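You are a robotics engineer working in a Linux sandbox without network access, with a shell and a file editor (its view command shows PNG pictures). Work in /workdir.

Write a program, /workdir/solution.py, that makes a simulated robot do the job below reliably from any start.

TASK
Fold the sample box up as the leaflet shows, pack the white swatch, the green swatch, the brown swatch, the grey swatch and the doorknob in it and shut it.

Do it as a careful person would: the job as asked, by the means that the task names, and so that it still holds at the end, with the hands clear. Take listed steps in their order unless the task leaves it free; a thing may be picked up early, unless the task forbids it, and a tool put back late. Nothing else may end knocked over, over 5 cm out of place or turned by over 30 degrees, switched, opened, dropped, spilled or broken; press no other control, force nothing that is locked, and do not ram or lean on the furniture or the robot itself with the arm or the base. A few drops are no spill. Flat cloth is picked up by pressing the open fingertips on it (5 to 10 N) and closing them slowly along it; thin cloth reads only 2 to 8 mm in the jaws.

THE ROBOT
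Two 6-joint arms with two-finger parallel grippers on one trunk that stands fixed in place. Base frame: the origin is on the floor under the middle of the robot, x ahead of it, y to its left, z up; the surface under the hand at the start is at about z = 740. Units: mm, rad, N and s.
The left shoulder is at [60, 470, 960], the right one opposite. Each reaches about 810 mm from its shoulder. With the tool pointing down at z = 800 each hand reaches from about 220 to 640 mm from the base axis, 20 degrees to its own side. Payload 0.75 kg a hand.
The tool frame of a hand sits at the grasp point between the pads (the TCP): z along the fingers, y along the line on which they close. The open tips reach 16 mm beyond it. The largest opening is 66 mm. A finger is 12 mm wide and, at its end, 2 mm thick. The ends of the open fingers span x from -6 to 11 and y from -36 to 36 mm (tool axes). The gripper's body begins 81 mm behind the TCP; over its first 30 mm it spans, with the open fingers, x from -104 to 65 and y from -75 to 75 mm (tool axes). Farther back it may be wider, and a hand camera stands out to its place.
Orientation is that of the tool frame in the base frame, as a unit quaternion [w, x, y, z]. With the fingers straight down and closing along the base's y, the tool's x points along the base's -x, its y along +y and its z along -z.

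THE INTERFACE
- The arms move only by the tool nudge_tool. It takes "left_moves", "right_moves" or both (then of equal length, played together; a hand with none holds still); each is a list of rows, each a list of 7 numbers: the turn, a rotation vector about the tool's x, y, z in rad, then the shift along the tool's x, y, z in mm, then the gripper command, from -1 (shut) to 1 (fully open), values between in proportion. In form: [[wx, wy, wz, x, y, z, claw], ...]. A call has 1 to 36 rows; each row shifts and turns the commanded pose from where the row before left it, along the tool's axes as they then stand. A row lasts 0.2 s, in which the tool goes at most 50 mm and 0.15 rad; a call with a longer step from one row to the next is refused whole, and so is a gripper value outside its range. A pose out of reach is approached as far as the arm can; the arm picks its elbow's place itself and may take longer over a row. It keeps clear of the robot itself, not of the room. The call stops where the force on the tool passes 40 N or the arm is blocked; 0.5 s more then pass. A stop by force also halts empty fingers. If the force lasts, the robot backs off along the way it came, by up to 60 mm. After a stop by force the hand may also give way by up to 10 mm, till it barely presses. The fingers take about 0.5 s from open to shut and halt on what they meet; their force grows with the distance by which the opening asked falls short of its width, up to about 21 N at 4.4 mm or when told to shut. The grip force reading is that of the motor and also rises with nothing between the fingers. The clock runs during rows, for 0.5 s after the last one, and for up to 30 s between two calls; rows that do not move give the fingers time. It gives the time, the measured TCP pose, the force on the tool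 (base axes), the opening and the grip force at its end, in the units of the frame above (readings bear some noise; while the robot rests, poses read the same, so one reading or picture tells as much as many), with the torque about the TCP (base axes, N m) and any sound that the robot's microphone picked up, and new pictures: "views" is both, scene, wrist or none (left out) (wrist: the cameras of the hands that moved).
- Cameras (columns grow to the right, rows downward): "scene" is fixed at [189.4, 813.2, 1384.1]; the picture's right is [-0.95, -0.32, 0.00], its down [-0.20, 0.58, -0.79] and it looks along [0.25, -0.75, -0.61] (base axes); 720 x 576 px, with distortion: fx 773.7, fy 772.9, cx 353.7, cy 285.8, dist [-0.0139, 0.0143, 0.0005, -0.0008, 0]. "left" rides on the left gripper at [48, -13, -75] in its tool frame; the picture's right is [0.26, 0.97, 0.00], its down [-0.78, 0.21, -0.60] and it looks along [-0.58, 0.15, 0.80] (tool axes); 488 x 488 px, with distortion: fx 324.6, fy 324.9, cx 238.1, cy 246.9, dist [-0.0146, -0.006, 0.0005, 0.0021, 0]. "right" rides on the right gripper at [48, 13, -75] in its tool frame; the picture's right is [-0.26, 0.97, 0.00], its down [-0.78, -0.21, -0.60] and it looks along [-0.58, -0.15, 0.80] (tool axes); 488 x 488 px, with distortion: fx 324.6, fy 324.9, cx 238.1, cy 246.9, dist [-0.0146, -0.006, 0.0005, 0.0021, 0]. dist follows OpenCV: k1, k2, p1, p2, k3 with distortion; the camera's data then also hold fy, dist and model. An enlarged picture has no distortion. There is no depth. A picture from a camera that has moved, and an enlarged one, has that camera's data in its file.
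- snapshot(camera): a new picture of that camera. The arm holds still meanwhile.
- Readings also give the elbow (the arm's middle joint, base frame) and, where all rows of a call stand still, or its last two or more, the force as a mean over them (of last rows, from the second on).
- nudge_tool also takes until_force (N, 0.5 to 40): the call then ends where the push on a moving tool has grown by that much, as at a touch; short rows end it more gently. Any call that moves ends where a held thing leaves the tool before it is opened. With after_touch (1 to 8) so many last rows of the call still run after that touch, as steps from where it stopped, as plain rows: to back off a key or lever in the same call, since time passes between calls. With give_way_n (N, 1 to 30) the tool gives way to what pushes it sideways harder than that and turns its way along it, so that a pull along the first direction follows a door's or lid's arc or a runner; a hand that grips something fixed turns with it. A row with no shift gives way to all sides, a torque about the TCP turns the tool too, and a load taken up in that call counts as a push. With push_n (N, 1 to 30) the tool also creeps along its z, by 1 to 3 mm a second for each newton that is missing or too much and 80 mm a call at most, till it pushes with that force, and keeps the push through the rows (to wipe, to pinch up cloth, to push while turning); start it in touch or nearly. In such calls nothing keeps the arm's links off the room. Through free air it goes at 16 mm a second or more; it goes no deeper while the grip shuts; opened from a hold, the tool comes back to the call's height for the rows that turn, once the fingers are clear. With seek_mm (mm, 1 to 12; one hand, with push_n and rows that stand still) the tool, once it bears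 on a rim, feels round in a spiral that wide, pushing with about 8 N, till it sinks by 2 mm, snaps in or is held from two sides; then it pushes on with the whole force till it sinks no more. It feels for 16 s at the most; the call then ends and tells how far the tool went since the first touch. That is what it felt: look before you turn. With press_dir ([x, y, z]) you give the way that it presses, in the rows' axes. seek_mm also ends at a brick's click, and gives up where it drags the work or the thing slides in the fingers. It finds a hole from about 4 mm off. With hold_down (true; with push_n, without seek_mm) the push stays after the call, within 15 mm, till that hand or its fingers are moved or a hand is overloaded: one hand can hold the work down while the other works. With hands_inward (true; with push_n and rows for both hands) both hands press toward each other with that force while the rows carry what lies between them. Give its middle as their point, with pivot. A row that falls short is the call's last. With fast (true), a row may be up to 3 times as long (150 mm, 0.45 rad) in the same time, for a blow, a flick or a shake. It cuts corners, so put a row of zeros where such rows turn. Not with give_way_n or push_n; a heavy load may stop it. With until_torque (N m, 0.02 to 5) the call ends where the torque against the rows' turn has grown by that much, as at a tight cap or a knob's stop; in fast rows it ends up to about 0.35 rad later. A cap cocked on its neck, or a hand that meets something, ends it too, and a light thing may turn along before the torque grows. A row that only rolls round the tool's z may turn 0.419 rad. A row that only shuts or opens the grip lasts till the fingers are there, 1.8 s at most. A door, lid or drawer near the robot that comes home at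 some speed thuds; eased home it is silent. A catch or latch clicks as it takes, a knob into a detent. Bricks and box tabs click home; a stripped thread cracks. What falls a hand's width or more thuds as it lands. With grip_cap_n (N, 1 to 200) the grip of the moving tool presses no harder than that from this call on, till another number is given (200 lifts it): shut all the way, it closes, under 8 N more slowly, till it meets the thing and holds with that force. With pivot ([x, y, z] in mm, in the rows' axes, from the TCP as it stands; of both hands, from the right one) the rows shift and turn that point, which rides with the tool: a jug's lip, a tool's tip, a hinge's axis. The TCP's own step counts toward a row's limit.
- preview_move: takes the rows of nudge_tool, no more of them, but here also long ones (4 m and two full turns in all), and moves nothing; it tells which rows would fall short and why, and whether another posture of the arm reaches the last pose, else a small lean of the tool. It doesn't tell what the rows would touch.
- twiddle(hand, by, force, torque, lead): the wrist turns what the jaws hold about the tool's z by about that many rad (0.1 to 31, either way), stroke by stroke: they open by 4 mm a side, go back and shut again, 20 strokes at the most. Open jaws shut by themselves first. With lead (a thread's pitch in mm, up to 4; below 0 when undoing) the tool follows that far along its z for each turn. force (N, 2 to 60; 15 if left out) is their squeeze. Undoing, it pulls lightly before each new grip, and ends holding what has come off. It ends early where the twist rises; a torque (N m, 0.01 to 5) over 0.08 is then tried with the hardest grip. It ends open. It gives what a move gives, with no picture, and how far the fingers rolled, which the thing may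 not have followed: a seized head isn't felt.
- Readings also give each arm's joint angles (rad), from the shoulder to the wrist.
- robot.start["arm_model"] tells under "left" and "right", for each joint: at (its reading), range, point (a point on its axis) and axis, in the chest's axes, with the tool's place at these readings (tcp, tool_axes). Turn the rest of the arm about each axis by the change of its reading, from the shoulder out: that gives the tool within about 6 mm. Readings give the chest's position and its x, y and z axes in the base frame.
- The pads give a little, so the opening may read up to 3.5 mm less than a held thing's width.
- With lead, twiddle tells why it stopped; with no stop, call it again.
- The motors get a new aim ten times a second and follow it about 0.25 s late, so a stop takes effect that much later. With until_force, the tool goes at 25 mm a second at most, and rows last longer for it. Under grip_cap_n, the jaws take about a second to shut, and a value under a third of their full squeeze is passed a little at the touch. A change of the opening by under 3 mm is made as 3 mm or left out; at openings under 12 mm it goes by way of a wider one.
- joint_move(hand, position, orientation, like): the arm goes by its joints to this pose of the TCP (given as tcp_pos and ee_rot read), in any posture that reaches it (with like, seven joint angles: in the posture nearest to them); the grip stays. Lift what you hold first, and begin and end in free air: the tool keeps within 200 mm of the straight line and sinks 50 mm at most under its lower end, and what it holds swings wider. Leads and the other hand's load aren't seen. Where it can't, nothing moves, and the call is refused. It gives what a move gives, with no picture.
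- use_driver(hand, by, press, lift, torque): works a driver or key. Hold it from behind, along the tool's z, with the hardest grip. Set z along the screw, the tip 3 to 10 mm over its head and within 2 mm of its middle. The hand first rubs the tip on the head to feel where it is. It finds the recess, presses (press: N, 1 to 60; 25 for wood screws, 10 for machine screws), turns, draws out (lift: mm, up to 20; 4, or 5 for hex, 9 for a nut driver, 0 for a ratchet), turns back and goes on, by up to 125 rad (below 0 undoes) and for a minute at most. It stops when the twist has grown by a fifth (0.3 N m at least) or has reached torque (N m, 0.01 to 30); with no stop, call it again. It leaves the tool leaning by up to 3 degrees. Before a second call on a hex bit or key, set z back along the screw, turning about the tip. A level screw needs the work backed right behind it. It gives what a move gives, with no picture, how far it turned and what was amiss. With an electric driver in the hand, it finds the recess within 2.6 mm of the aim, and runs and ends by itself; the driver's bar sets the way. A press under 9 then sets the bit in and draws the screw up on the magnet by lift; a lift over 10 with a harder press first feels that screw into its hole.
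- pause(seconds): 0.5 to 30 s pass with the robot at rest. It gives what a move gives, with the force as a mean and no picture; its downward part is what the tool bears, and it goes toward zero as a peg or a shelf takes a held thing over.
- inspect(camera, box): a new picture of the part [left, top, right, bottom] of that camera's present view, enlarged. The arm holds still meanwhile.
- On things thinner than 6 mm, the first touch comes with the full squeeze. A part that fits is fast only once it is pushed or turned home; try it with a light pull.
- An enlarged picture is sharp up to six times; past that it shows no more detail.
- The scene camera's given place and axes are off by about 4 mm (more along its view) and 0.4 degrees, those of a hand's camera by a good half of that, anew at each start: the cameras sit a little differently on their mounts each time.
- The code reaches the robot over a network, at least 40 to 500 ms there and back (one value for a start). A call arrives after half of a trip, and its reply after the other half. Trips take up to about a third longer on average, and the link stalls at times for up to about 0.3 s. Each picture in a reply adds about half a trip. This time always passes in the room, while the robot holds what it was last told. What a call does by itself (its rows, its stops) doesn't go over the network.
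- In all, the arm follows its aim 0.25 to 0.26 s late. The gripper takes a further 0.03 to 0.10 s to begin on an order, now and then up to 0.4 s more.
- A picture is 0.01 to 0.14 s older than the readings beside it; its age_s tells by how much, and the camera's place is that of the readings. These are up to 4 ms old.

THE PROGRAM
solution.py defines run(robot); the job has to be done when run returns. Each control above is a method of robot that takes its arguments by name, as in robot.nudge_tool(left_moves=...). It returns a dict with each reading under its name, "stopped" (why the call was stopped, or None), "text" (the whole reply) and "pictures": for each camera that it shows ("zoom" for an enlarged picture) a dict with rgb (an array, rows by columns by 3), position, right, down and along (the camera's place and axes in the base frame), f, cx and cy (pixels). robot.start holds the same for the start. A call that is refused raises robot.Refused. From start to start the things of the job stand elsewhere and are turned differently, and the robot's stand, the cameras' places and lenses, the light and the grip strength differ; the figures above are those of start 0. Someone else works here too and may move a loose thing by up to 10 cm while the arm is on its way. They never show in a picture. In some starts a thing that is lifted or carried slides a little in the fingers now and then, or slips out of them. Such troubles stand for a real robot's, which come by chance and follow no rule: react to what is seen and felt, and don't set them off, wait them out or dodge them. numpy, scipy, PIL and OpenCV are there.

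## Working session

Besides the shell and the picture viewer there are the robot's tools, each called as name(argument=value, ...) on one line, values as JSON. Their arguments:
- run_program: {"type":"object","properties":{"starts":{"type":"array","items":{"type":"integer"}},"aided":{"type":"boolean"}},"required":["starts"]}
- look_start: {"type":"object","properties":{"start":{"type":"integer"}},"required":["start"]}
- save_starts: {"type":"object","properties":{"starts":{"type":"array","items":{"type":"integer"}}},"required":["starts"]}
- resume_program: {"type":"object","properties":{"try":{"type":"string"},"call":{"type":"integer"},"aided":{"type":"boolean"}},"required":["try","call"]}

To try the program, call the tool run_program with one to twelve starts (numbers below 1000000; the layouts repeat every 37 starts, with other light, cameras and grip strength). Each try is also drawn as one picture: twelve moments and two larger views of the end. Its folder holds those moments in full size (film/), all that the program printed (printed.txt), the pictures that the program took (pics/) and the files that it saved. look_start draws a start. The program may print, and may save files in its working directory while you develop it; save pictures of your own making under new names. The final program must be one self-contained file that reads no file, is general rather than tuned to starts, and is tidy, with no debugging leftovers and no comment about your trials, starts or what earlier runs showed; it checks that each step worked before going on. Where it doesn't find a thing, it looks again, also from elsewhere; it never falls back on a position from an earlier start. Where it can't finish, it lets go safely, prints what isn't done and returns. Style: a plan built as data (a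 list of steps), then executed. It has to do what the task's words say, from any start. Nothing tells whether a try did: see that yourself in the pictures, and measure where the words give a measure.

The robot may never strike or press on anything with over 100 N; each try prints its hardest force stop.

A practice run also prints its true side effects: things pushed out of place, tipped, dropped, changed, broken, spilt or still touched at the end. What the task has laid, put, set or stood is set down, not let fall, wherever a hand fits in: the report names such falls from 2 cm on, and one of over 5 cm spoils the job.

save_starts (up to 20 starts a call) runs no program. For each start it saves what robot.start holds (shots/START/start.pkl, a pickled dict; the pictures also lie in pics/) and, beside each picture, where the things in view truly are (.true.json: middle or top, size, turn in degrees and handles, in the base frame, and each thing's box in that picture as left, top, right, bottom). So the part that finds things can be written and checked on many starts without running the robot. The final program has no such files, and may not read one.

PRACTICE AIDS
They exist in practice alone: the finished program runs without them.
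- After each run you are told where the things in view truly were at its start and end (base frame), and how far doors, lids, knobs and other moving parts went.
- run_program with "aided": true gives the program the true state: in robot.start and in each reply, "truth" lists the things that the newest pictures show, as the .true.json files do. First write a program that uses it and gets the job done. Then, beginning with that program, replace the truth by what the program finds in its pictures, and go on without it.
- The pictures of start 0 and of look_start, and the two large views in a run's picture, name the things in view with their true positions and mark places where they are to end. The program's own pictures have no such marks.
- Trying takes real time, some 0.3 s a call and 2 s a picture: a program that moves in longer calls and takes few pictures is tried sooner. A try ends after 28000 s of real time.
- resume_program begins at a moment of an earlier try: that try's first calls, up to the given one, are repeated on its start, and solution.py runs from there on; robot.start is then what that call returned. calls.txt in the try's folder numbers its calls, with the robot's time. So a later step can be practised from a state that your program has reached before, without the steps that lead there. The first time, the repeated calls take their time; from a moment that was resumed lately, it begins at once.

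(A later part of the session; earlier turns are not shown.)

run_program(starts=[144,145,146,147,148,149,150,151,152,153,154,155])

```text
start 144: the program ran to its end; ended at 1529 s after 755 calls; force stops 0; side effects: none; picture: runs/079_start144/film.png
truly, at the start (base frame, mm): sample box middle [388.0, 37.0, 741.0], turned -171.0 degrees; white swatch middle [672.0, 368.0, 749.0], turned -178.0 degrees; sample box inside top [388.0, 35.0, 743.0], turned -171.0 degrees; green swatch middle [566.0, 364.0, 749.0], turned 152.0 degrees; brown swatch middle [421.0, 309.0, 749.0], turned -107.0 degrees; grey swatch middle [317.0, -422.0, 749.0], turned -95.0 degrees; doorknob middle [281.0, -298.0, 751.0], turned 8.0 degrees; sample box right back ear middle [277.0, -100.0, 741.0], turned to 0.0 degrees (shut 90.0, open 0.0); sample box back wall middle [407.0, -79.0, 741.0], turned to -0.0 degrees (shut 90.0, open 0.0); sample box right lid wing middle [306.0, -212.0, 741.0], turned to 0.0 degrees (shut 90.0, open 0.0); sample box lid middle [425.0, -189.0, 741.0], turned to 0.0 degrees (shut 90.0, open 0.0); sample box right side middle [257.0, 15.0, 741.0], turned to 0.0 degrees (shut 90.0, open 0.0); sample box left back ear middle [537.0, -56.0, 741.0], turned to 0.0 degrees (shut 90.0, open 0.0); sample box left lid wing middle [546.0, -172.0, 741.0], turned to 0.0 degrees (shut 90.0, open 0.0); sample box lid flap middle [443.0, -295.0, 741.0], turned to 0.0 degrees (shut 90.0, open 0.0); sample box inner wall middle [359.0, 209.0, 741.0], turned to -0.0 degrees (shut 90.0, open 0.0)
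truly, at the end (base frame, mm): sample box middle [408.0, -12.0, 741.0], turned 179.0 degrees; sample box right back ear middle [329.0, -99.0, 767.0], turned to 89.6 degrees (shut 90.0, open 0.0); sample box back wall middle [407.0, -104.0, 767.0], turned to 88.3 degrees (shut 90.0, open 0.0); sample box wall top middle [409.0, 77.0, 793.0], turned to 90.2 degrees (shut 90.0, open 0.0); sample box front wall middle [409.0, 80.0, 767.0], turned to 89.4 degrees (shut 90.0, open 0.0); sample box lid flap middle [409.0, 69.0, 771.0], turned to 88.0 degrees (shut 90.0, open 0.0); sample box right lid wing middle [308.0, -14.0, 772.0], turned to 96.2 degrees (shut 90.0, open 0.0); sample box lid middle [408.0, -18.0, 792.0], turned to 91.9 degrees (shut 90.0, open 0.0); sample box right side middle [301.0, -10.0, 767.0], turned to 89.3 degrees (shut 90.0, open 0.0)
truly, parts that move: sample box right back ear turns from 90 (shut) to 0 (open) degrees: 0 at the start, -0.3 to 154.7 on the way, 89.6 at the end; sample box back wall turns from 90 (shut) to 0 (open) degrees: -0 at the start, -1.1 to 90.5 on the way, 88.3 at the end; sample box right lid wing turns from 90 (shut) to 0 (open) degrees: 0 at the start, 0 to 164 on the way, 96.2 at the end; sample box lid turns from 90 (shut) to 0 (open) degrees: 0 at the start, -0.8 to 91.9 on the way, 91.9 at the end; sample box right side turns from 90 (shut) to 0 (open) degrees: 0 at the start, 0 to 133.1 on the way, 89.3 at the end; sample box left back ear turns from 90 (shut) to 0 (open) degrees: 0 at the start, 0 to 155.5 on the way, 89.5 at the end; sample box left lid wing turns from 90 (shut) to 0 (open) degrees: 0 at the start, 0 to 161.2 on the way, 94.5 at the end; sample box lid flap turns from 90 (shut) to 0 (open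) degrees: 0 at the start, 0 to 124.4 on the way, 88 at the end
Trying to pack the doorknob: something slipped out of the right hand.
The box is folded, packed and shut.

start 145: the program ran to its end; ended at 1456 s after 672 calls; force stops 0; side effects: none; picture: runs/079_start145/film.png
truly, at the start (base frame, mm): sample box middle [457.0, 18.0, 741.0], turned 177.0 degrees; white swatch middle [334.0, 261.0, 749.0], turned -87.0 degrees; sample box inside top [457.0, 16.0, 743.0], turned 177.0 degrees; green swatch middle [496.0, 405.0, 749.0], turned -99.0 degrees; brown swatch middle [658.0, 277.0, 749.0], turned 65.0 degrees; grey swatch middle [611.0, -372.0, 749.0], turned 151.0 degrees; doorknob middle [365.0, -435.0, 751.0], turned 76.0 degrees; sample box back wall middle [451.0, -99.0, 741.0], turned to -0.0 degrees (shut 90.0, open 0.0); sample box right back ear middle [319.0, -92.0, 741.0], turned to 0.0 degrees (shut 90.0, open 0.0); sample box lid middle [445.0, -211.0, 741.0], turned to 0.0 degrees (shut 90.0, open 0.0); sample box right lid wing middle [323.0, -208.0, 741.0], turned to 0.0 degrees (shut 90.0, open 0.0); sample box right side middle [325.0, 24.0, 741.0], turned to 0.0 degrees (shut 90.0, open 0.0); sample box left back ear middle [583.0, -105.0, 741.0], turned to 0.0 degrees (shut 90.0, open 0.0); sample box left lid wing middle [567.0, -221.0, 741.0], turned to 0.0 degrees (shut 90.0, open 0.0); sample box lid flap middle [440.0, -319.0, 741.0], turned to 0.0 degrees (shut 90.0, open 0.0); sample box left side middle [589.0, 11.0, 741.0], turned to 0.0 degrees (shut 90.0, open 0.0)
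truly, at the end (base frame, mm): sample box right back ear middle [322.0, -99.0, 767.0], turned to 89.6 degrees (shut 90.0, open 0.0); sample box back wall middle [400.0, -102.0, 767.0], turned to 89.9 degrees (shut 90.0, open 0.0); sample box wall top middle [400.0, 78.0, 793.0], turned to 90.1 degrees (shut 90.0, open 0.0); sample box front wall middle [400.0, 81.0, 767.0], turned to 89.4 degrees (shut 90.0, open 0.0); sample box inner wall middle [400.0, 74.0, 767.0], turned to 89.1 degrees (shut 90.0, open 0.0); sample box lid flap middle [400.0, 71.0, 771.0], turned to 89.8 degrees (shut 90.0, open 0.0); sample box right lid wing middle [300.0, -12.0, 772.0], turned to 94.9 degrees (shut 90.0, open 0.0); sample box lid middle [400.0, -16.0, 792.0], turned to 90.3 degrees (shut 90.0, open 0.0); sample box right side middle [293.0, -11.0, 767.0], turned to 89.2 degrees (shut 90.0, open 0.0)
truly, parts that move: sample box back wall turns from 90 (shut) to 0 (open) degrees: -0 at the start, -0.9 to 90.5 on the way, 89.9 at the end; sample box right back ear turns from 90 (shut) to 0 (open) degrees: 0 at the start, -0.4 to 154.4 on the way, 89.6 at the end; sample box lid turns from 90 (shut) to 0 (open) degrees: 0 at the start, -0.7 to 90.3 on the way, 90.3 at the end; sample box right lid wing turns from 90 (shut) to 0 (open) degrees: 0 at the start, 0 to 161.8 on the way, 94.9 at the end; sample box right side turns from 90 (shut) to 0 (open) degrees: 0 at the start, 0 to 134 on the way, 89.2 at the end; sample box left back ear turns from 90 (shut) to 0 (open) degrees: 0 at the start, -1.2 to 154.4 on the way, 90.3 at the end; sample box left lid wing turns from 90 (shut) to 0 (open) degrees: 0 at the start, 0 to 163.6 on the way, 96.3 at the end; sample box lid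 flap turns from 90 (shut) to 0 (open) degrees: 0 at the start, 0 to 125.1 on the way, 89.8 at the end
The box is folded, packed and shut.

start 146: the program ran to its end; ended at 1610 s after 724 calls; force stops 0; side effects: none; picture: runs/079_start146/film.png
truly, at the start (base frame, mm): sample box middle [390.0, 63.0, 741.0], turned -159.0 degrees; white swatch middle [381.0, 388.0, 749.0], turned 134.0 degrees; sample box inside top [390.0, 62.0, 743.0], turned -159.0 degrees; green swatch middle [543.0, 454.0, 749.0], turned -50.0 degrees; brown swatch middle [631.0, 229.0, 749.0], turned -10.0 degrees; grey swatch middle [409.0, -404.0, 749.0], turned 4.0 degrees; doorknob middle [332.0, -356.0, 751.0], turned -74.0 degrees; sample box right back ear middle [307.0, -93.0, 741.0], turned to 0.0 degrees (shut 90.0, open 0.0); sample box right lid wing middle [357.0, -197.0, 741.0], turned to 0.0 degrees (shut 90.0, open 0.0); sample box back wall middle [431.0, -47.0, 741.0], turned to -0.0 degrees (shut 90.0, open 0.0); sample box lid middle [470.0, -151.0, 741.0], turned to 0.0 degrees (shut 90.0, open 0.0); sample box right side middle [266.0, 17.0, 741.0], turned to 0.0 degrees (shut 90.0, open 0.0); sample box front wall middle [348.0, 173.0, 741.0], turned to -0.0 degrees (shut 90.0, open 0.0); sample box wall top middle [338.0, 200.0, 741.0], turned to -0.0 degrees (shut 90.0, open 0.0); sample box lid flap middle [508.0, -252.0, 741.0], turned to 0.0 degrees (shut 90.0, open 0.0); sample box inner wall middle [328.0, 227.0, 741.0], turned to -0.0 degrees (shut 90.0, open 0.0)
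truly, at the end (base frame, mm): sample box right back ear middle [331.0, -99.0, 767.0], turned to 90.9 degrees (shut 90.0, open 0.0); sample box back wall middle [409.0, -102.0, 767.0], turned to 89.9 degrees (shut 90.0, open 0.0); sample box right front ear middle [329.0, 77.0, 767.0], turned to 89.6 degrees (shut 90.0, open 0.0); sample box wall top middle [407.0, 78.0, 793.0], turned to 90.4 degrees (shut 90.0, open 0.0); sample box front wall middle [407.0, 82.0, 767.0], turned to 89.4 degrees (shut 90.0, open 0.0); sample box inner wall middle [407.0, 75.0, 767.0], turned to 88.8 degrees (shut 90.0, open 0.0); sample box lid flap middle [407.0, 71.0, 770.0], turned to 89.7 degrees (shut 90.0, open 0.0); sample box right lid wing middle [308.0, -13.0, 772.0], turned to 96.1 degrees (shut 90.0, open 0.0); sample box lid middle [408.0, -15.0, 792.0], turned to 90.4 degrees (shut 90.0, open 0.0); sample box right side middle [301.0, -12.0, 767.0], turned to 89.3 degrees (shut 90.0, open 0.0)
truly, parts that move: sample box right back ear turns from 90 (shut) to 0 (open) degrees: 0 at the start, -0.4 to 155.1 on the way, 90.9 at the end; sample box right lid wing turns from 90 (shut) to 0 (open) degrees: 0 at the start, 0 to 164.7 on the way, 96.1 at the end; sample box back wall turns from 90 (shut) to 0 (open) degrees: -0 at the start, -0.4 to 90.5 on the way, 89.9 at the end; sample box lid turns from 90 (shut) to 0 (open) degrees: 0 at the start, -0.7 to 90.4 on the way, 90.4 at the end; sample box right side turns from 90 (shut) to 0 (open) degrees: 0 at the start, 0 to 133.8 on the way, 89.3 at the end; sample box front wall turns from 90 (shut) to 0 (open) degrees: -0 at the start, -1.4 to 91 on the way, 89.4 at the end; sample box wall top turns from 90 (shut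) to 0 (open) degrees: -0 at the start, -0.1 to 107 on the way, 90.4 at the end; sample box lid flap turns from 90 (shut) to 0 (open) degrees: 0 at the start, 0 to 125.1 on the way, 89.7 at the end
The box is folded, packed and shut.

start 147: the program ran to its end; ended at 1600 s after 763 calls; force stops 0; side effects: none; picture: runs/079_start147/film.png
truly, at the start (base frame, mm): sample box middle [423.0, -11.0, 741.0], turned -179.0 degrees; white swatch middle [409.0, 431.0, 749.0], turned 152.0 degrees; sample box inside top [423.0, -12.0, 743.0], turned -179.0 degrees; green swatch middle [584.0, 244.0, 749.0], turned -168.0 degrees; brown swatch middle [571.0, 351.0, 749.0], turned -80.0 degrees; grey swatch middle [350.0, -461.0, 749.0], turned 91.0 degrees; sample box wall top middle [419.0, 135.0, 741.0], turned to -0.0 degrees (shut 90.0, open 0.0); sample box inner wall middle [418.0, 164.0, 741.0], turned to -0.0 degrees (shut 90.0, open 0.0); sample box front wall middle [420.0, 107.0, 741.0], turned to -0.0 degrees (shut 90.0, open 0.0); sample box right front ear middle [288.0, 103.0, 741.0], turned to -0.0 degrees (shut 90.0, open 0.0); sample box left front ear middle [552.0, 110.0, 741.0], turned to -0.0 degrees (shut 90.0, open 0.0); sample box right side middle [290.0, -14.0, 741.0], turned to 0.0 degrees (shut 90.0, open 0.0); sample box right back ear middle [293.0, -131.0, 741.0], turned to 0.0 degrees (shut 90.0, open 0.0); sample box right lid wing middle [306.0, -246.0, 741.0], turned to 0.0 degrees (shut 90.0, open 0.0); sample box left side middle [555.0, -7.0, 741.0], turned to 0.0 degrees (shut 90.0, open 0.0); sample box back wall middle [425.0, -128.0, 741.0], turned to -0.0 degrees (shut 90.0, open 0.0)
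truly, at the end (base frame, mm): sample box middle [398.0, -8.0, 741.0], turned 180.0 degrees; sample box wall top middle [398.0, 81.0, 793.0], turned to 89.1 degrees (shut 90.0, open 0.0); sample box back wall middle [398.0, -100.0, 767.0], turned to 89.8 degrees (shut 90.0, open 0.0); sample box front wall middle [398.0, 84.0, 767.0], turned to 89.4 degrees (shut 90.0, open 0.0); sample box lid flap middle [398.0, 73.0, 771.0], turned to 89.8 degrees (shut 90.0, open 0.0); sample box right lid wing middle [298.0, -10.0, 772.0], turned to 95.1 degrees (shut 90.0, open 0.0); sample box lid middle [398.0, -13.0, 792.0], turned to 90.3 degrees (shut 90.0, open 0.0); sample box right side middle [291.0, -8.0, 767.0], turned to 89.2 degrees (shut 90.0, open 0.0)
truly, parts that move: sample box wall top turns from 90 (shut) to 0 (open) degrees: -0 at the start, -0.1 to 102.9 on the way, 89.1 at the end; sample box inner wall turns from 90 (shut) to 0 (open) degrees: -0 at the start, -0.2 to 109.4 on the way, 90.1 at the end; sample box front wall turns from 90 (shut) to 0 (open) degrees: -0 at the start, -3.4 to 90.6 on the way, 89.4 at the end; sample box right front ear turns from 90 (shut) to 0 (open) degrees: -0 at the start, -1.2 to 131.8 on the way, 89.6 at the end; sample box left front ear turns from 90 (shut) to 0 (open) degrees: -0 at the start, -0.1 to 133.3 on the way, 89.6 at the end; sample box right side turns from 90 (shut) to 0 (open) degrees: 0 at the start, 0 to 131.7 on the way, 89.2 at the end; sample box right back ear turns from 90 (shut) to 0 (open) degrees: 0 at the start, -1.2 to 155.2 on the way, 89.9 at the end; sample box right lid wing turns from 90 (shut) to 0 (open) degrees: 0 at the start, 0 to 164.1 on the way, 95.1 at the end
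The box is folded, packed and shut.

start 148: the program ran to its end; ended at 1392 s after 678 calls; force stops 0; side effects: none; picture: runs/079_start148/film.png
truly, at the start (base frame, mm): sample box middle [403.0, 48.0, 741.0], turned 162.0 degrees; white swatch middle [587.0, 275.0, 749.0], turned 50.0 degrees; sample box inside top [402.0, 47.0, 743.0], turned 162.0 degrees; green swatch middle [374.0, 354.0, 749.0], turned -99.0 degrees; brown swatch middle [550.0, 411.0, 749.0], turned 48.0 degrees; grey swatch middle [320.0, -428.0, 749.0], turned -66.0 degrees; doorknob middle [465.0, -490.0, 751.0], turned -36.0 degrees; sample box right side middle [277.0, 89.0, 741.0], turned to 0.0 degrees (shut 90.0, open 0.0); sample box right front ear middle [313.0, 200.0, 741.0], turned to -0.0 degrees (shut 90.0, open 0.0); sample box front wall middle [439.0, 160.0, 741.0], turned to -0.0 degrees (shut 90.0, open 0.0); sample box wall top middle [447.0, 187.0, 741.0], turned to -0.0 degrees (shut 90.0, open 0.0); sample box right lid wing middle [216.0, -136.0, 741.0], turned to 0.0 degrees (shut 90.0, open 0.0); sample box right back ear middle [241.0, -23.0, 741.0], turned to 0.0 degrees (shut 90.0, open 0.0); sample box inner wall middle [456.0, 214.0, 741.0], turned to -0.0 degrees (shut 90.0, open 0.0); sample box lid middle [333.0, -170.0, 741.0], turned to 0.0 degrees (shut 90.0, open 0.0); sample box back wall middle [367.0, -63.0, 741.0], turned to -0.0 degrees (shut 90.0, open 0.0)
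truly, at the end (base frame, mm): sample box inside top [397.0, -11.0, 743.0], turned 179.0 degrees; sample box right back ear middle [318.0, -97.0, 767.0], turned to 90.2 degrees (shut 90.0, open 0.0); sample box back wall middle [396.0, -101.0, 767.0], turned to 90.2 degrees (shut 90.0, open 0.0); sample box wall top middle [398.0, 79.0, 793.0], turned to 90.3 degrees (shut 90.0, open 0.0); sample box front wall middle [398.0, 82.0, 767.0], turned to 89.4 degrees (shut 90.0, open 0.0); sample box lid flap middle [398.0, 72.0, 765.0], turned to 88.3 degrees (shut 90.0, open 0.0); sample box right lid wing middle [297.0, -11.0, 769.0], turned to 95.6 degrees (shut 90.0, open 0.0); sample box lid middle [397.0, -14.0, 789.0], turned to 91.9 degrees (shut 90.0, open 0.0); sample box right side middle [291.0, -9.0, 767.0], turned to 89.5 degrees (shut 90.0, open 0.0)
truly, parts that move: sample box right side turns from 90 (shut) to 0 (open) degrees: 0 at the start, 0 to 133.1 on the way, 89.5 at the end; sample box right front ear turns from 90 (shut) to 0 (open) degrees: -0 at the start, -0 to 132.6 on the way, 89.6 at the end; sample box front wall turns from 90 (shut) to 0 (open) degrees: -0 at the start, -0.2 to 93.3 on the way, 89.4 at the end; sample box wall top turns from 90 (shut) to 0 (open) degrees: -0 at the start, -0.1 to 108.1 on the way, 90.3 at the end; sample box right lid wing turns from 90 (shut) to 0 (open) degrees: 0 at the start, 0 to 163.2 on the way, 95.6 at the end; sample box right back ear turns from 90 (shut) to 0 (open) degrees: 0 at the start, 0 to 155.1 on the way, 90.2 at the end; sample box inner wall turns from 90 (shut) to 0 (open) degrees: -0 at the start, -0.2 to 109.9 on the way, 88.9 at the end; sample box lid turns from 90 (shut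) to 0 (open) degrees: 0 at the start, -0.8 to 91.9 on the way, 91.9 at the end
The box is folded, packed and shut.

start 149: the program ran to its end; ended at 1523 s after 760 calls; force stops 0; side effects: none; picture: runs/079_start149/film.png
truly, at the start (base frame, mm): sample box middle [373.0, 27.0, 741.0], turned -171.0 degrees; white swatch middle [303.0, 282.0, 749.0], turned 144.0 degrees; sample box inside top [373.0, 25.0, 743.0], turned -171.0 degrees; green swatch middle [437.0, 416.0, 749.0], turned -50.0 degrees; brown swatch middle [547.0, 311.0, 749.0], turned 49.0 degrees; grey swatch middle [302.0, -406.0, 749.0], turned 27.0 degrees; doorknob middle [594.0, -301.0, 751.0], turned -175.0 degrees; sample box back wall middle [392.0, -89.0, 741.0], turned to -0.0 degrees (shut 90.0, open 0.0); sample box lid middle [410.0, -199.0, 741.0], turned to 0.0 degrees (shut 90.0, open 0.0); sample box right back ear middle [262.0, -110.0, 741.0], turned to 0.0 degrees (shut 90.0, open 0.0); sample box right lid wing middle [291.0, -222.0, 741.0], turned to 0.0 degrees (shut 90.0, open 0.0); sample box left lid wing middle [531.0, -183.0, 741.0], turned to 0.0 degrees (shut 90.0, open 0.0); sample box left back ear middle [522.0, -67.0, 741.0], turned to 0.0 degrees (shut 90.0, open 0.0); sample box lid flap middle [428.0, -305.0, 741.0], turned to 0.0 degrees (shut 90.0, open 0.0); sample box right side middle [243.0, 6.0, 741.0], turned to 0.0 degrees (shut 90.0, open 0.0); sample box left side middle [504.0, 48.0, 741.0], turned to 0.0 degrees (shut 90.0, open 0.0)
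truly, at the end (base frame, mm): sample box middle [399.0, -2.0, 741.0], turned -179.0 degrees; sample box right back ear middle [322.0, -91.0, 767.0], turned to 90.0 degrees (shut 90.0, open 0.0); sample box back wall middle [400.0, -95.0, 767.0], turned to 87.4 degrees (shut 90.0, open 0.0); sample box wall top middle [398.0, 87.0, 792.0], turned to 93.1 degrees (shut 90.0, open 0.0); sample box front wall middle [398.0, 90.0, 767.0], turned to 89.5 degrees (shut 90.0, open 0.0); sample box lid flap middle [398.0, 78.0, 779.0], turned to 89.1 degrees (shut 90.0, open 0.0); sample box inner wall middle [398.0, 83.0, 767.0], turned to 86.1 degrees (shut 90.0, open 0.0); sample box right lid wing middle [299.0, -6.0, 776.0], turned to 96.1 degrees (shut 90.0, open 0.0); sample box lid middle [399.0, -9.0, 796.0], turned to 90.2 degrees (shut 90.0, open 0.0); sample box right side middle [292.0, -3.0, 767.0], turned to 89.6 degrees (shut 90.0, open 0.0)
truly, parts that move: sample box back wall turns from 90 (shut) to 0 (open) degrees: -0 at the start, -0.9 to 90.5 on the way, 87.4 at the end; sample box lid turns from 90 (shut) to 0 (open) degrees: 0 at the start, -0.8 to 90.2 on the way, 90.2 at the end; sample box right back ear turns from 90 (shut) to 0 (open) degrees: 0 at the start, -3.2 to 154.3 on the way, 90 at the end; sample box right lid wing turns from 90 (shut) to 0 (open) degrees: 0 at the start, 0 to 166.8 on the way, 96.1 at the end; sample box left lid wing turns from 90 (shut) to 0 (open) degrees: 0 at the start, 0 to 161.1 on the way, 87.9 at the end; sample box left back ear turns from 90 (shut) to 0 (open) degrees: 0 at the start, 0 to 155.9 on the way, 90.2 at the end; sample box lid flap turns from 90 (shut) to 0 (open) degrees: 0 at the start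, 0 to 127 on the way, 89.1 at the end; sample box right side turns from 90 (shut) to 0 (open) degrees: 0 at the start, 0 to 135.4 on the way, 89.6 at the end
Trying to raise the front wall and lock it over the ears: the front wall does not come upright.
The box is folded, packed and shut.

start 150: the program ran to its end; ended at 1707 s after 847 calls; force stops 0; side effects: none; picture: runs/079_start150/film.png
truly, at the start (base frame, mm): sample box middle [413.0, 85.0, 741.0], turned -173.0 degrees; white swatch middle [330.0, 341.0, 749.0], turned -82.0 degrees; sample box inside top [413.0, 84.0, 743.0], turned -173.0 degrees; green swatch middle [427.0, 389.0, 749.0], turned -132.0 degrees; brown swatch middle [647.0, 309.0, 749.0], turned 96.0 degrees; grey swatch middle [330.0, -444.0, 749.0], turned -169.0 degrees; doorknob middle [355.0, -336.0, 751.0], turned -91.0 degrees; sample box inner wall middle [393.0, 259.0, 741.0], turned to -0.0 degrees (shut 90.0, open 0.0); sample box wall top middle [396.0, 230.0, 741.0], turned to -0.0 degrees (shut 90.0, open 0.0); sample box front wall middle [400.0, 202.0, 741.0], turned to -0.0 degrees (shut 90.0, open 0.0); sample box right back ear middle [295.0, -46.0, 741.0], turned to 0.0 degrees (shut 90.0, open 0.0); sample box left front ear middle [531.0, 217.0, 741.0], turned to -0.0 degrees (shut 90.0, open 0.0); sample box right front ear middle [268.0, 187.0, 741.0], turned to -0.0 degrees (shut 90.0, open 0.0); sample box right side middle [282.0, 70.0, 741.0], turned to 0.0 degrees (shut 90.0, open 0.0); sample box right lid wing middle [319.0, -160.0, 741.0], turned to 0.0 degrees (shut 90.0, open 0.0); sample box back wall middle [427.0, -31.0, 741.0], turned to -0.0 degrees (shut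 90.0, open 0.0)
truly, at the end (base frame, mm): sample box middle [398.0, -9.0, 741.0], turned -180.0 degrees; sample box right back ear middle [321.0, -97.0, 767.0], turned to 89.8 degrees (shut 90.0, open 0.0); sample box back wall middle [399.0, -101.0, 767.0], turned to 88.6 degrees (shut 90.0, open 0.0); sample box wall top middle [398.0, 80.0, 793.0], turned to 89.9 degrees (shut 90.0, open 0.0); sample box front wall middle [398.0, 83.0, 767.0], turned to 89.4 degrees (shut 90.0, open 0.0); sample box inner wall middle [398.0, 76.0, 767.0], turned to 89.3 degrees (shut 90.0, open 0.0); sample box lid flap middle [398.0, 72.0, 770.0], turned to 88.2 degrees (shut 90.0, open 0.0); sample box right lid wing middle [298.0, -12.0, 772.0], turned to 95.8 degrees (shut 90.0, open 0.0); sample box lid middle [398.0, -15.0, 792.0], turned to 91.7 degrees (shut 90.0, open 0.0); sample box right side middle [291.0, -9.0, 767.0], turned to 89.3 degrees (shut 90.0, open 0.0)
truly, parts that move: sample box inner wall turns from 90 (shut) to 0 (open) degrees: -0 at the start, -0.2 to 110.2 on the way, 89.3 at the end; sample box wall top turns from 90 (shut) to 0 (open) degrees: -0 at the start, -0.1 to 100.6 on the way, 89.9 at the end; sample box front wall turns from 90 (shut) to 0 (open) degrees: -0 at the start, -3.9 to 92.3 on the way, 89.4 at the end; sample box right back ear turns from 90 (shut) to 0 (open) degrees: 0 at the start, -2.1 to 154.6 on the way, 89.8 at the end; sample box left front ear turns from 90 (shut) to 0 (open) degrees: -0 at the start, -0 to 133.8 on the way, 89.6 at the end; sample box right front ear turns from 90 (shut) to 0 (open) degrees: -0 at the start, -2.1 to 131.7 on the way, 89.6 at the end; sample box right side turns from 90 (shut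) to 0 (open) degrees: 0 at the start, 0 to 134.8 on the way, 89.3 at the end; sample box right lid wing turns from 90 (shut) to 0 (open) degrees: 0 at the start, 0 to 163.6 on the way, 95.8 at the end
Trying to raise the front wall and lock it over the ears: the tabs have not clicked home.
Trying to raise the front wall and lock it over the ears: the tabs have not clicked home.
Trying to raise the front wall and lock it over the ears: the tabs have not clicked home.
Trying to pack the doorknob: something slipped out of the right hand.
Trying to pack the doorknob: the doorknob is not where it was.
The box is folded, packed and shut.

start 151: the program ran to its end; ended at 1472 s after 714 calls; force stops 0; side effects: none; picture: runs/079_start151/film.png
truly, at the start (base frame, mm): sample box middle [416.0, -13.0, 741.0], turned 173.0 degrees; white swatch middle [418.0, 396.0, 749.0], turned -16.0 degrees; sample box inside top [415.0, -15.0, 743.0], turned 173.0 degrees; green swatch middle [283.0, 302.0, 749.0], turned 141.0 degrees; brown swatch middle [622.0, 206.0, 749.0], turned 146.0 degrees; grey swatch middle [475.0, -541.0, 749.0], turned 113.0 degrees; doorknob middle [312.0, -413.0, 751.0], turned 59.0 degrees; sample box right back ear middle [271.0, -113.0, 741.0], turned to 0.0 degrees (shut 90.0, open 0.0); sample box back wall middle [402.0, -129.0, 741.0], turned to -0.0 degrees (shut 90.0, open 0.0); sample box right front ear middle [299.0, 119.0, 741.0], turned to -0.0 degrees (shut 90.0, open 0.0); sample box right lid wing middle [267.0, -229.0, 741.0], turned to 0.0 degrees (shut 90.0, open 0.0); sample box lid middle [388.0, -241.0, 741.0], turned to 0.0 degrees (shut 90.0, open 0.0); sample box right side middle [284.0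, 3.0, 741.0], turned to 0.0 degrees (shut 90.0, open 0.0); sample box front wall middle [430.0, 104.0, 741.0], turned to -0.0 degrees (shut 90.0, open 0.0); sample box wall top middle [433.0, 132.0, 741.0], turned to -0.0 degrees (shut 90.0, open 0.0); sample box inner wall middle [437.0, 160.0, 741.0], turned to -0.0 degrees (shut 90.0, open 0.0)
truly, at the end (base frame, mm): sample box inside top [398.0, -12.0, 743.0], turned 180.0 degrees; sample box right back ear middle [319.0, -99.0, 767.0], turned to 89.8 degrees (shut 90.0, open 0.0); sample box back wall middle [398.0, -102.0, 767.0], turned to 89.9 degrees (shut 90.0, open 0.0); sample box wall top middle [398.0, 78.0, 793.0], turned to 89.5 degrees (shut 90.0, open 0.0); sample box front wall middle [398.0, 81.0, 767.0], turned to 89.4 degrees (shut 90.0, open 0.0); sample box inner wall middle [398.0, 74.0, 768.0], turned to 89.7 degrees (shut 90.0, open 0.0); sample box lid flap middle [398.0, 71.0, 765.0], turned to 87.9 degrees (shut 90.0, open 0.0); sample box right lid wing middle [298.0, -13.0, 769.0], turned to 96.2 degrees (shut 90.0, open 0.0); sample box lid middle [398.0, -16.0, 789.0], turned to 92.2 degrees (shut 90.0, open 0.0); sample box right side middle [291.0, -10.0, 767.0], turned to 89.5 degrees (shut 90.0, open 0.0)
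truly, parts that move: sample box right back ear turns from 90 (shut) to 0 (open) degrees: 0 at the start, -0.2 to 155.1 on the way, 89.8 at the end; sample box back wall turns from 90 (shut) to 0 (open) degrees: -0 at the start, -0.6 to 90.5 on the way, 89.9 at the end; sample box right front ear turns from 90 (shut) to 0 (open) degrees: -0 at the start, -0.2 to 132.6 on the way, 89.6 at the end; sample box right lid wing turns from 90 (shut) to 0 (open) degrees: 0 at the start, 0 to 163.6 on the way, 96.2 at the end; sample box lid turns from 90 (shut) to 0 (open) degrees: 0 at the start, -0.7 to 92.2 on the way, 92.2 at the end; sample box right side turns from 90 (shut) to 0 (open) degrees: 0 at the start, 0 to 134.2 on the way, 89.5 at the end; sample box front wall turns from 90 (shut) to 0 (open) degrees: -0 at the start, -0.4 to 90.8 on the way, 89.4 at the end; sample box wall top turns from 90 (shut) to 0 (open) degrees: -0 at the start, -0.1 to 107.9 on the way, 89.5 at the end
Trying to pack the brown swatch: the brown swatch is not in the hand.
The box is folded, packed and shut.

start 152: the program ran to its end; ended at 1665 s after 730 calls; force stops 0; side effects: none; picture: runs/079_start152/film.png
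truly, at the start (base frame, mm): sample box middle [484.0, 71.0, 741.0], turned 157.0 degrees; white swatch middle [312.0, 304.0, 749.0], turned -2.0 degrees; sample box inside top [484.0, 70.0, 743.0], turned 157.0 degrees; green swatch middle [417.0, 392.0, 749.0], turned -6.0 degrees; brown swatch middle [536.0, 405.0, 749.0], turned -44.0 degrees; grey swatch middle [391.0, -368.0, 749.0], turned 113.0 degrees; doorknob middle [586.0, -402.0, 751.0], turned -33.0 degrees; sample box right front ear middle [410.0, 231.0, 741.0], turned to -0.0 degrees (shut 90.0, open 0.0); sample box wall top middle [542.0, 205.0, 741.0], turned to -0.0 degrees (shut 90.0, open 0.0); sample box inner wall middle [554.0, 231.0, 741.0], turned to -0.0 degrees (shut 90.0, open 0.0); sample box front wall middle [531.0, 179.0, 741.0], turned to -0.0 degrees (shut 90.0, open 0.0); sample box right side middle [363.0, 124.0, 741.0], turned to 0.0 degrees (shut 90.0, open 0.0); sample box right lid wing middle [280.0, -94.0, 741.0], turned to 0.0 degrees (shut 90.0, open 0.0); sample box lid middle [393.0, -139.0, 741.0], turned to 0.0 degrees (shut 90.0, open 0.0); sample box lid flap middle [351.0, -238.0, 741.0], turned to 0.0 degrees (shut 90.0, open 0.0); sample box right back ear middle [317.0, 16.0, 741.0], turned to 0.0 degrees (shut 90.0, open 0.0)
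truly, at the end (base frame, mm): sample box middle [393.0, -17.0, 741.0], turned 180.0 degrees; sample box right back ear middle [314.0, -105.0, 767.0], turned to 90.4 degrees (shut 90.0, open 0.0); sample box back wall middle [392.0, -110.0, 767.0], turned to 87.5 degrees (shut 90.0, open 0.0); sample box right front ear middle [316.0, 72.0, 767.0], turned to 89.6 degrees (shut 90.0, open 0.0); sample box wall top middle [393.0, 71.0, 793.0], turned to 90.0 degrees (shut 90.0, open 0.0); sample box front wall middle [393.0, 75.0, 767.0], turned to 89.4 degrees (shut 90.0, open 0.0); sample box lid flap middle [393.0, 63.0, 775.0], turned to 88.3 degrees (shut 90.0, open 0.0); sample box right lid wing middle [293.0, -20.0, 775.0], turned to 96.3 degrees (shut 90.0, open 0.0); sample box lid middle [393.0, -24.0, 794.0], turned to 91.2 degrees (shut 90.0, open 0.0); sample box right side middle [286.0, -17.0, 767.0], turned to 89.2 degrees (shut 90.0, open 0.0)
truly, parts that move: sample box right front ear turns from 90 (shut) to 0 (open) degrees: -0 at the start, -0.2 to 132.7 on the way, 89.6 at the end; sample box wall top turns from 90 (shut) to 0 (open) degrees: -0 at the start, -0.1 to 103.1 on the way, 90 at the end; sample box inner wall turns from 90 (shut) to 0 (open) degrees: -0 at the start, -0.2 to 109.6 on the way, 89.2 at the end; sample box front wall turns from 90 (shut) to 0 (open) degrees: -0 at the start, -4.3 to 91.6 on the way, 89.4 at the end; sample box right side turns from 90 (shut) to 0 (open) degrees: 0 at the start, 0 to 131.6 on the way, 89.2 at the end; sample box right lid wing turns from 90 (shut) to 0 (open) degrees: 0 at the start, 0 to 163.4 on the way, 96.3 at the end; sample box lid turns from 90 (shut) to 0 (open) degrees: 0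 at the start, -0.6 to 91.2 on the way, 91.2 at the end; sample box lid flap turns from 90 (shut) to 0 (open) degrees: 0 at the start, 0 to 124.5 on the way, 88.3 at the end
Trying to raise the far side wall: the left hand did not get where it was sent.
The box is folded, packed and shut.

start 153: the program ran to its end; ended at 1258 s after 558 calls; force stops 0; side effects: none; picture: runs/079_start153/film.png
truly, at the start (base frame, mm): sample box middle [357.0, 118.0, 741.0], turned -178.0 degrees; white swatch middle [325.0, 518.0, 749.0], turned 135.0 degrees; sample box inside top [357.0, 117.0, 743.0], turned -178.0 degrees; green swatch middle [339.0, 406.0, 749.0], turned -78.0 degrees; brown swatch middle [530.0, 363.0, 749.0], turned -118.0 degrees; grey swatch middle [374.0, -381.0, 749.0], turned 57.0 degrees; doorknob middle [305.0, -473.0, 751.0], turned -180.0 degrees; sample box inner wall middle [351.0, 293.0, 741.0], turned to -0.0 degrees (shut 90.0, open 0.0); sample box wall top middle [352.0, 264.0, 741.0], turned to -0.0 degrees (shut 90.0, open 0.0); sample box right lid wing middle [243.0, -119.0, 741.0], turned to 0.0 degrees (shut 90.0, open 0.0); sample box left front ear middle [485.0, 240.0, 741.0], turned to -0.0 degrees (shut 90.0, open 0.0); sample box right back ear middle [229.0, -3.0, 741.0], turned to 0.0 degrees (shut 90.0, open 0.0); sample box front wall middle [353.0, 235.0, 741.0], turned to -0.0 degrees (shut 90.0, open 0.0); sample box lid middle [365.0, -111.0, 741.0], turned to 0.0 degrees (shut 90.0, open 0.0); sample box back wall middle [361.0, 1.0, 741.0], turned to -0.0 degrees (shut 90.0, open 0.0); sample box lid flap middle [369.0, -218.0, 741.0], turned to 0.0 degrees (shut 90.0, open 0.0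)
truly, at the end (base frame, mm): sample box middle [385.0, 62.0, 742.0], turned -180.0 degrees; white swatch middle [325.0, 518.0, 749.0], turned 135.0 degrees; sample box inside top [385.0, 60.0, 743.0], turned -180.0 degrees; green swatch middle [339.0, 406.0, 749.0], turned -78.0 degrees; brown swatch middle [474.0, 417.0, 749.0], turned -90.0 degrees; grey swatch middle [403.0, -458.0, 749.0], turned -1.0 degrees; doorknob middle [305.0, -473.0, 751.0], turned -180.0 degrees; sample box lid flap middle [386.0, -275.0, 742.0], turned to 0.0 degrees (shut 90.0, open 0.0); sample box wall top middle [385.0, 151.0, 794.0], turned to 70.1 degrees (shut 90.0, open 0.0); sample box right lid wing middle [263.0, -171.0, 742.0], turned to 0.1 degrees (shut 90.0, open 0.0); sample box front wall middle [385.0, 154.0, 767.0], turned to 89.7 degrees (shut 90.0, open 0.0); sample box inner wall middle [385.0, 146.0, 770.0], turned to 107.5 degrees (shut 90.0, open 0.0); sample box lid middle [385.0, -167.0, 741.0], turned to 0.0 degrees (shut 90.0, open 0.0); sample box right side middle [278.0, 62.0, 767.0], turned to 88.3 degrees (shut 90.0, open 0.0); sample box left lid wing middle [507.0, -170.0, 742.0], turned to 0.1 degrees (shut 90.0, open 0.0); sample box right back ear middle [306.0, -26.0, 768.0], turned to 90.7 degrees (shut 90.0, open 0.0)
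truly, parts that move: sample box inner wall turns from 90 (shut) to 0 (open) degrees: -0 at the start, -0.2 to 110.7 on the way, 107.5 at the end; sample box wall top turns from 90 (shut) to 0 (open) degrees: -0 at the start, -0.1 to 99 on the way, 70.1 at the end; sample box right lid wing turns from 90 (shut) to 0 (open) degrees: 0 at the start, 0 to 0.1 on the way, 0.1 at the end; sample box left front ear turns from 90 (shut) to 0 (open) degrees: -0 at the start, -0.7 to 132.1 on the way, 89.6 at the end; sample box right back ear turns from 90 (shut) to 0 (open) degrees: 0 at the start, -0.3 to 154.8 on the way, 90.7 at the end; sample box front wall turns from 90 (shut) to 0 (open) degrees: -0 at the start, -0.6 to 90.6 on the way, 89.7 at the end; sample box lid turns from 90 (shut) to 0 (open) degrees: 0 at the start, 0 to 0.2 on the way, 0 at the end; sample box back wall turns from 90 (shut) to 0 (open) degrees: -0 at the start, -0.8 to 0.1 on the way, -0 at the end
Trying to raise the front wall and lock it over the ears: the tabs have not clicked home.
Trying to raise the front wall and lock it over the ears: the tabs have not clicked home.
Trying to raise the front wall and lock it over the ears: the tabs have not clicked home.
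Trying to raise the front wall and lock it over the ears: the tabs have not clicked home.
Trying to raise the front wall and lock it over the ears: the tabs have not clicked home.
Not done: raise the front wall and lock it over the ears; fold in the far wing; fold in the near wing; fold in the tuck flap; raise the back wall and the lid; pack the white swatch; pack the green swatch; pack the brown swatch; pack the grey swatch; pack the doorknob; shut the lid

start 154: the program ran to its end; ended at 1581 s after 737 calls; force stops 0; side effects: none; picture: runs/079_start154/film.png
truly, at the start (base frame, mm): sample box middle [460.0, 70.0, 741.0], turned 175.0 degrees; white swatch middle [372.0, 385.0, 749.0], turned 47.0 degrees; sample box inside top [460.0, 69.0, 743.0], turned 175.0 degrees; green swatch middle [583.0, 357.0, 749.0], turned 118.0 degrees; brown swatch middle [616.0, 460.0, 749.0], turned 178.0 degrees; grey swatch middle [594.0, -334.0, 749.0], turned 175.0 degrees; doorknob middle [712.0, -268.0, 751.0], turned 0.0 degrees; sample box inner wall middle [476.0, 244.0, 741.0], turned to -0.0 degrees (shut 90.0, open 0.0); sample box wall top middle [473.0, 216.0, 741.0], turned to -0.0 degrees (shut 90.0, open 0.0); sample box front wall middle [471.0, 187.0, 741.0], turned to -0.0 degrees (shut 90.0, open 0.0); sample box right front ear middle [339.0, 199.0, 741.0], turned to -0.0 degrees (shut 90.0, open 0.0); sample box right back ear middle [319.0, -34.0, 741.0], turned to 0.0 degrees (shut 90.0, open 0.0); sample box right lid wing middle [319.0, -151.0, 741.0], turned to 0.0 degrees (shut 90.0, open 0.0); sample box right side middle [329.0, 82.0, 741.0], turned to 0.0 degrees (shut 90.0, open 0.0); sample box left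 front ear middle [602.0, 176.0, 741.0], turned to -0.0 degrees (shut 90.0, open 0.0); sample box back wall middle [450.0, -47.0, 741.0], turned to -0.0 degrees (shut 90.0, open 0.0)
truly, at the end (base frame, mm): sample box right back ear middle [322.0, -101.0, 767.0], turned to 89.9 degrees (shut 90.0, open 0.0); sample box back wall middle [400.0, -105.0, 767.0], turned to 90.1 degrees (shut 90.0, open 0.0); sample box right front ear middle [324.0, 76.0, 767.0], turned to 89.6 degrees (shut 90.0, open 0.0); sample box wall top middle [402.0, 75.0, 793.0], turned to 89.3 degrees (shut 90.0, open 0.0); sample box front wall middle [402.0, 78.0, 767.0], turned to 89.4 degrees (shut 90.0, open 0.0); sample box inner wall middle [402.0, 71.0, 768.0], turned to 89.9 degrees (shut 90.0, open 0.0); sample box lid flap middle [402.0, 68.0, 770.0], turned to 89.9 degrees (shut 90.0, open 0.0); sample box right lid wing middle [301.0, -14.0, 772.0], turned to 95.8 degrees (shut 90.0, open 0.0); sample box lid middle [401.0, -18.0, 792.0], turned to 90.4 degrees (shut 90.0, open 0.0); sample box right side middle [294.0, -13.0, 767.0], turned to 89.2 degrees (shut 90.0, open 0.0)
truly, parts that move: sample box inner wall turns from 90 (shut) to 0 (open) degrees: -0 at the start, -0.2 to 109.7 on the way, 89.9 at the end; sample box wall top turns from 90 (shut) to 0 (open) degrees: -0 at the start, -0.1 to 104.5 on the way, 89.3 at the end; sample box front wall turns from 90 (shut) to 0 (open) degrees: -0 at the start, -0.1 to 90.7 on the way, 89.4 at the end; sample box right front ear turns from 90 (shut) to 0 (open) degrees: -0 at the start, -1.1 to 132.3 on the way, 89.6 at the end; sample box right back ear turns from 90 (shut) to 0 (open) degrees: 0 at the start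, -1.1 to 154.8 on the way, 89.9 at the end; sample box right lid wing turns from 90 (shut) to 0 (open) degrees: 0 at the start, 0 to 163.9 on the way, 95.8 at the end; sample box right side turns from 90 (shut) to 0 (open) degrees: 0 at the start, 0 to 133.3 on the way, 89.2 at the end; sample box left front ear turns from 90 (shut) to 0 (open) degrees: -0 at the start, -0.8 to 132 on the way, 89.6 at the end
Trying to raise the front wall and lock it over the ears: the tabs have not clicked home.
The box is folded, packed and shut.

start 155: the program ran to its end; ended at 1734 s after 741 calls; force stops 0; side effects: none; picture: runs/079_start155/film.png
truly, at the start (base frame, mm): sample box middle [375.0, 135.0, 741.0], turned 178.0 degrees; white swatch middle [315.0, 421.0, 749.0], turned 129.0 degrees; sample box inside top [375.0, 133.0, 743.0], turned 178.0 degrees; green swatch middle [500.0, 414.0, 749.0], turned -176.0 degrees; brown swatch middle [602.0, 372.0, 749.0], turned -60.0 degrees; grey swatch middle [359.0, -320.0, 749.0], turned 139.0 degrees; doorknob middle [386.0, -410.0, 751.0], turned -94.0 degrees; sample box inner wall middle [381.0, 309.0, 741.0], turned to -0.0 degrees (shut 90.0, open 0.0); sample box wall top middle [380.0, 281.0, 741.0], turned to -0.0 degrees (shut 90.0, open 0.0); sample box right back ear middle [239.0, 23.0, 741.0], turned to 0.0 degrees (shut 90.0, open 0.0); sample box front wall middle [379.0, 252.0, 741.0], turned to -0.0 degrees (shut 90.0, open 0.0); sample box left front ear middle [511.0, 248.0, 741.0], turned to -0.0 degrees (shut 90.0, open 0.0); sample box right lid wing middle [245.0, -93.0, 741.0], turned to 0.0 degrees (shut 90.0, open 0.0); sample box back wall middle [371.0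, 18.0, 741.0], turned to -0.0 degrees (shut 90.0, open 0.0); sample box lid middle [367.0, -94.0, 741.0], turned to 0.0 degrees (shut 90.0, open 0.0); sample box right side middle [243.0, 140.0, 741.0], turned to 0.0 degrees (shut 90.0, open 0.0)
truly, at the end (base frame, mm): sample box right back ear middle [321.0, -100.0, 767.0], turned to 89.6 degrees (shut 90.0, open 0.0); sample box back wall middle [400.0, -104.0, 767.0], turned to 89.5 degrees (shut 90.0, open 0.0); sample box right front ear middle [325.0, 77.0, 767.0], turned to 89.6 degrees (shut 90.0, open 0.0); sample box wall top middle [402.0, 76.0, 793.0], turned to 89.5 degrees (shut 90.0, open 0.0); sample box front wall middle [402.0, 79.0, 767.0], turned to 89.4 degrees (shut 90.0, open 0.0); sample box inner wall middle [402.0, 72.0, 768.0], turned to 89.7 degrees (shut 90.0, open 0.0); sample box lid flap middle [402.0, 69.0, 770.0], turned to 89.2 degrees (shut 90.0, open 0.0); sample box right lid wing middle [301.0, -13.0, 772.0], turned to 95.0 degrees (shut 90.0, open 0.0); sample box lid middle [401.0, -18.0, 792.0], turned to 90.9 degrees (shut 90.0, open 0.0); sample box right side middle [294.0, -11.0, 767.0], turned to 89.2 degrees (shut 90.0, open 0.0)
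truly, parts that move: sample box inner wall turns from 90 (shut) to 0 (open) degrees: -0 at the start, -0.7 to 109.4 on the way, 89.7 at the end; sample box wall top turns from 90 (shut) to 0 (open) degrees: -0 at the start, -0.1 to 101 on the way, 89.5 at the end; sample box right back ear turns from 90 (shut) to 0 (open) degrees: 0 at the start, -0.9 to 154.8 on the way, 89.6 at the end; sample box front wall turns from 90 (shut) to 0 (open) degrees: -0 at the start, -0.4 to 90.5 on the way, 89.4 at the end; sample box left front ear turns from 90 (shut) to 0 (open) degrees: -0 at the start, -0.1 to 133.1 on the way, 89.6 at the end; sample box right lid wing turns from 90 (shut) to 0 (open) degrees: 0 at the start, 0 to 162.3 on the way, 95 at the end; sample box back wall turns from 90 (shut) to 0 (open) degrees: -0 at the start, -0.7 to 90.5 on the way, 89.5 at the end; sample box lid turns from 90 (shut) to 0 (open) degrees: 0 at the start, -0.6 to 90.9 on the way, 90.9 at the end
Trying to pack the white swatch: the white swatch is not where it was.
Trying to pack the white swatch: something slipped out of the left hand.
Trying to shut the lid: there is no way to reach the place.
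The box is folded, packed and shut.
```

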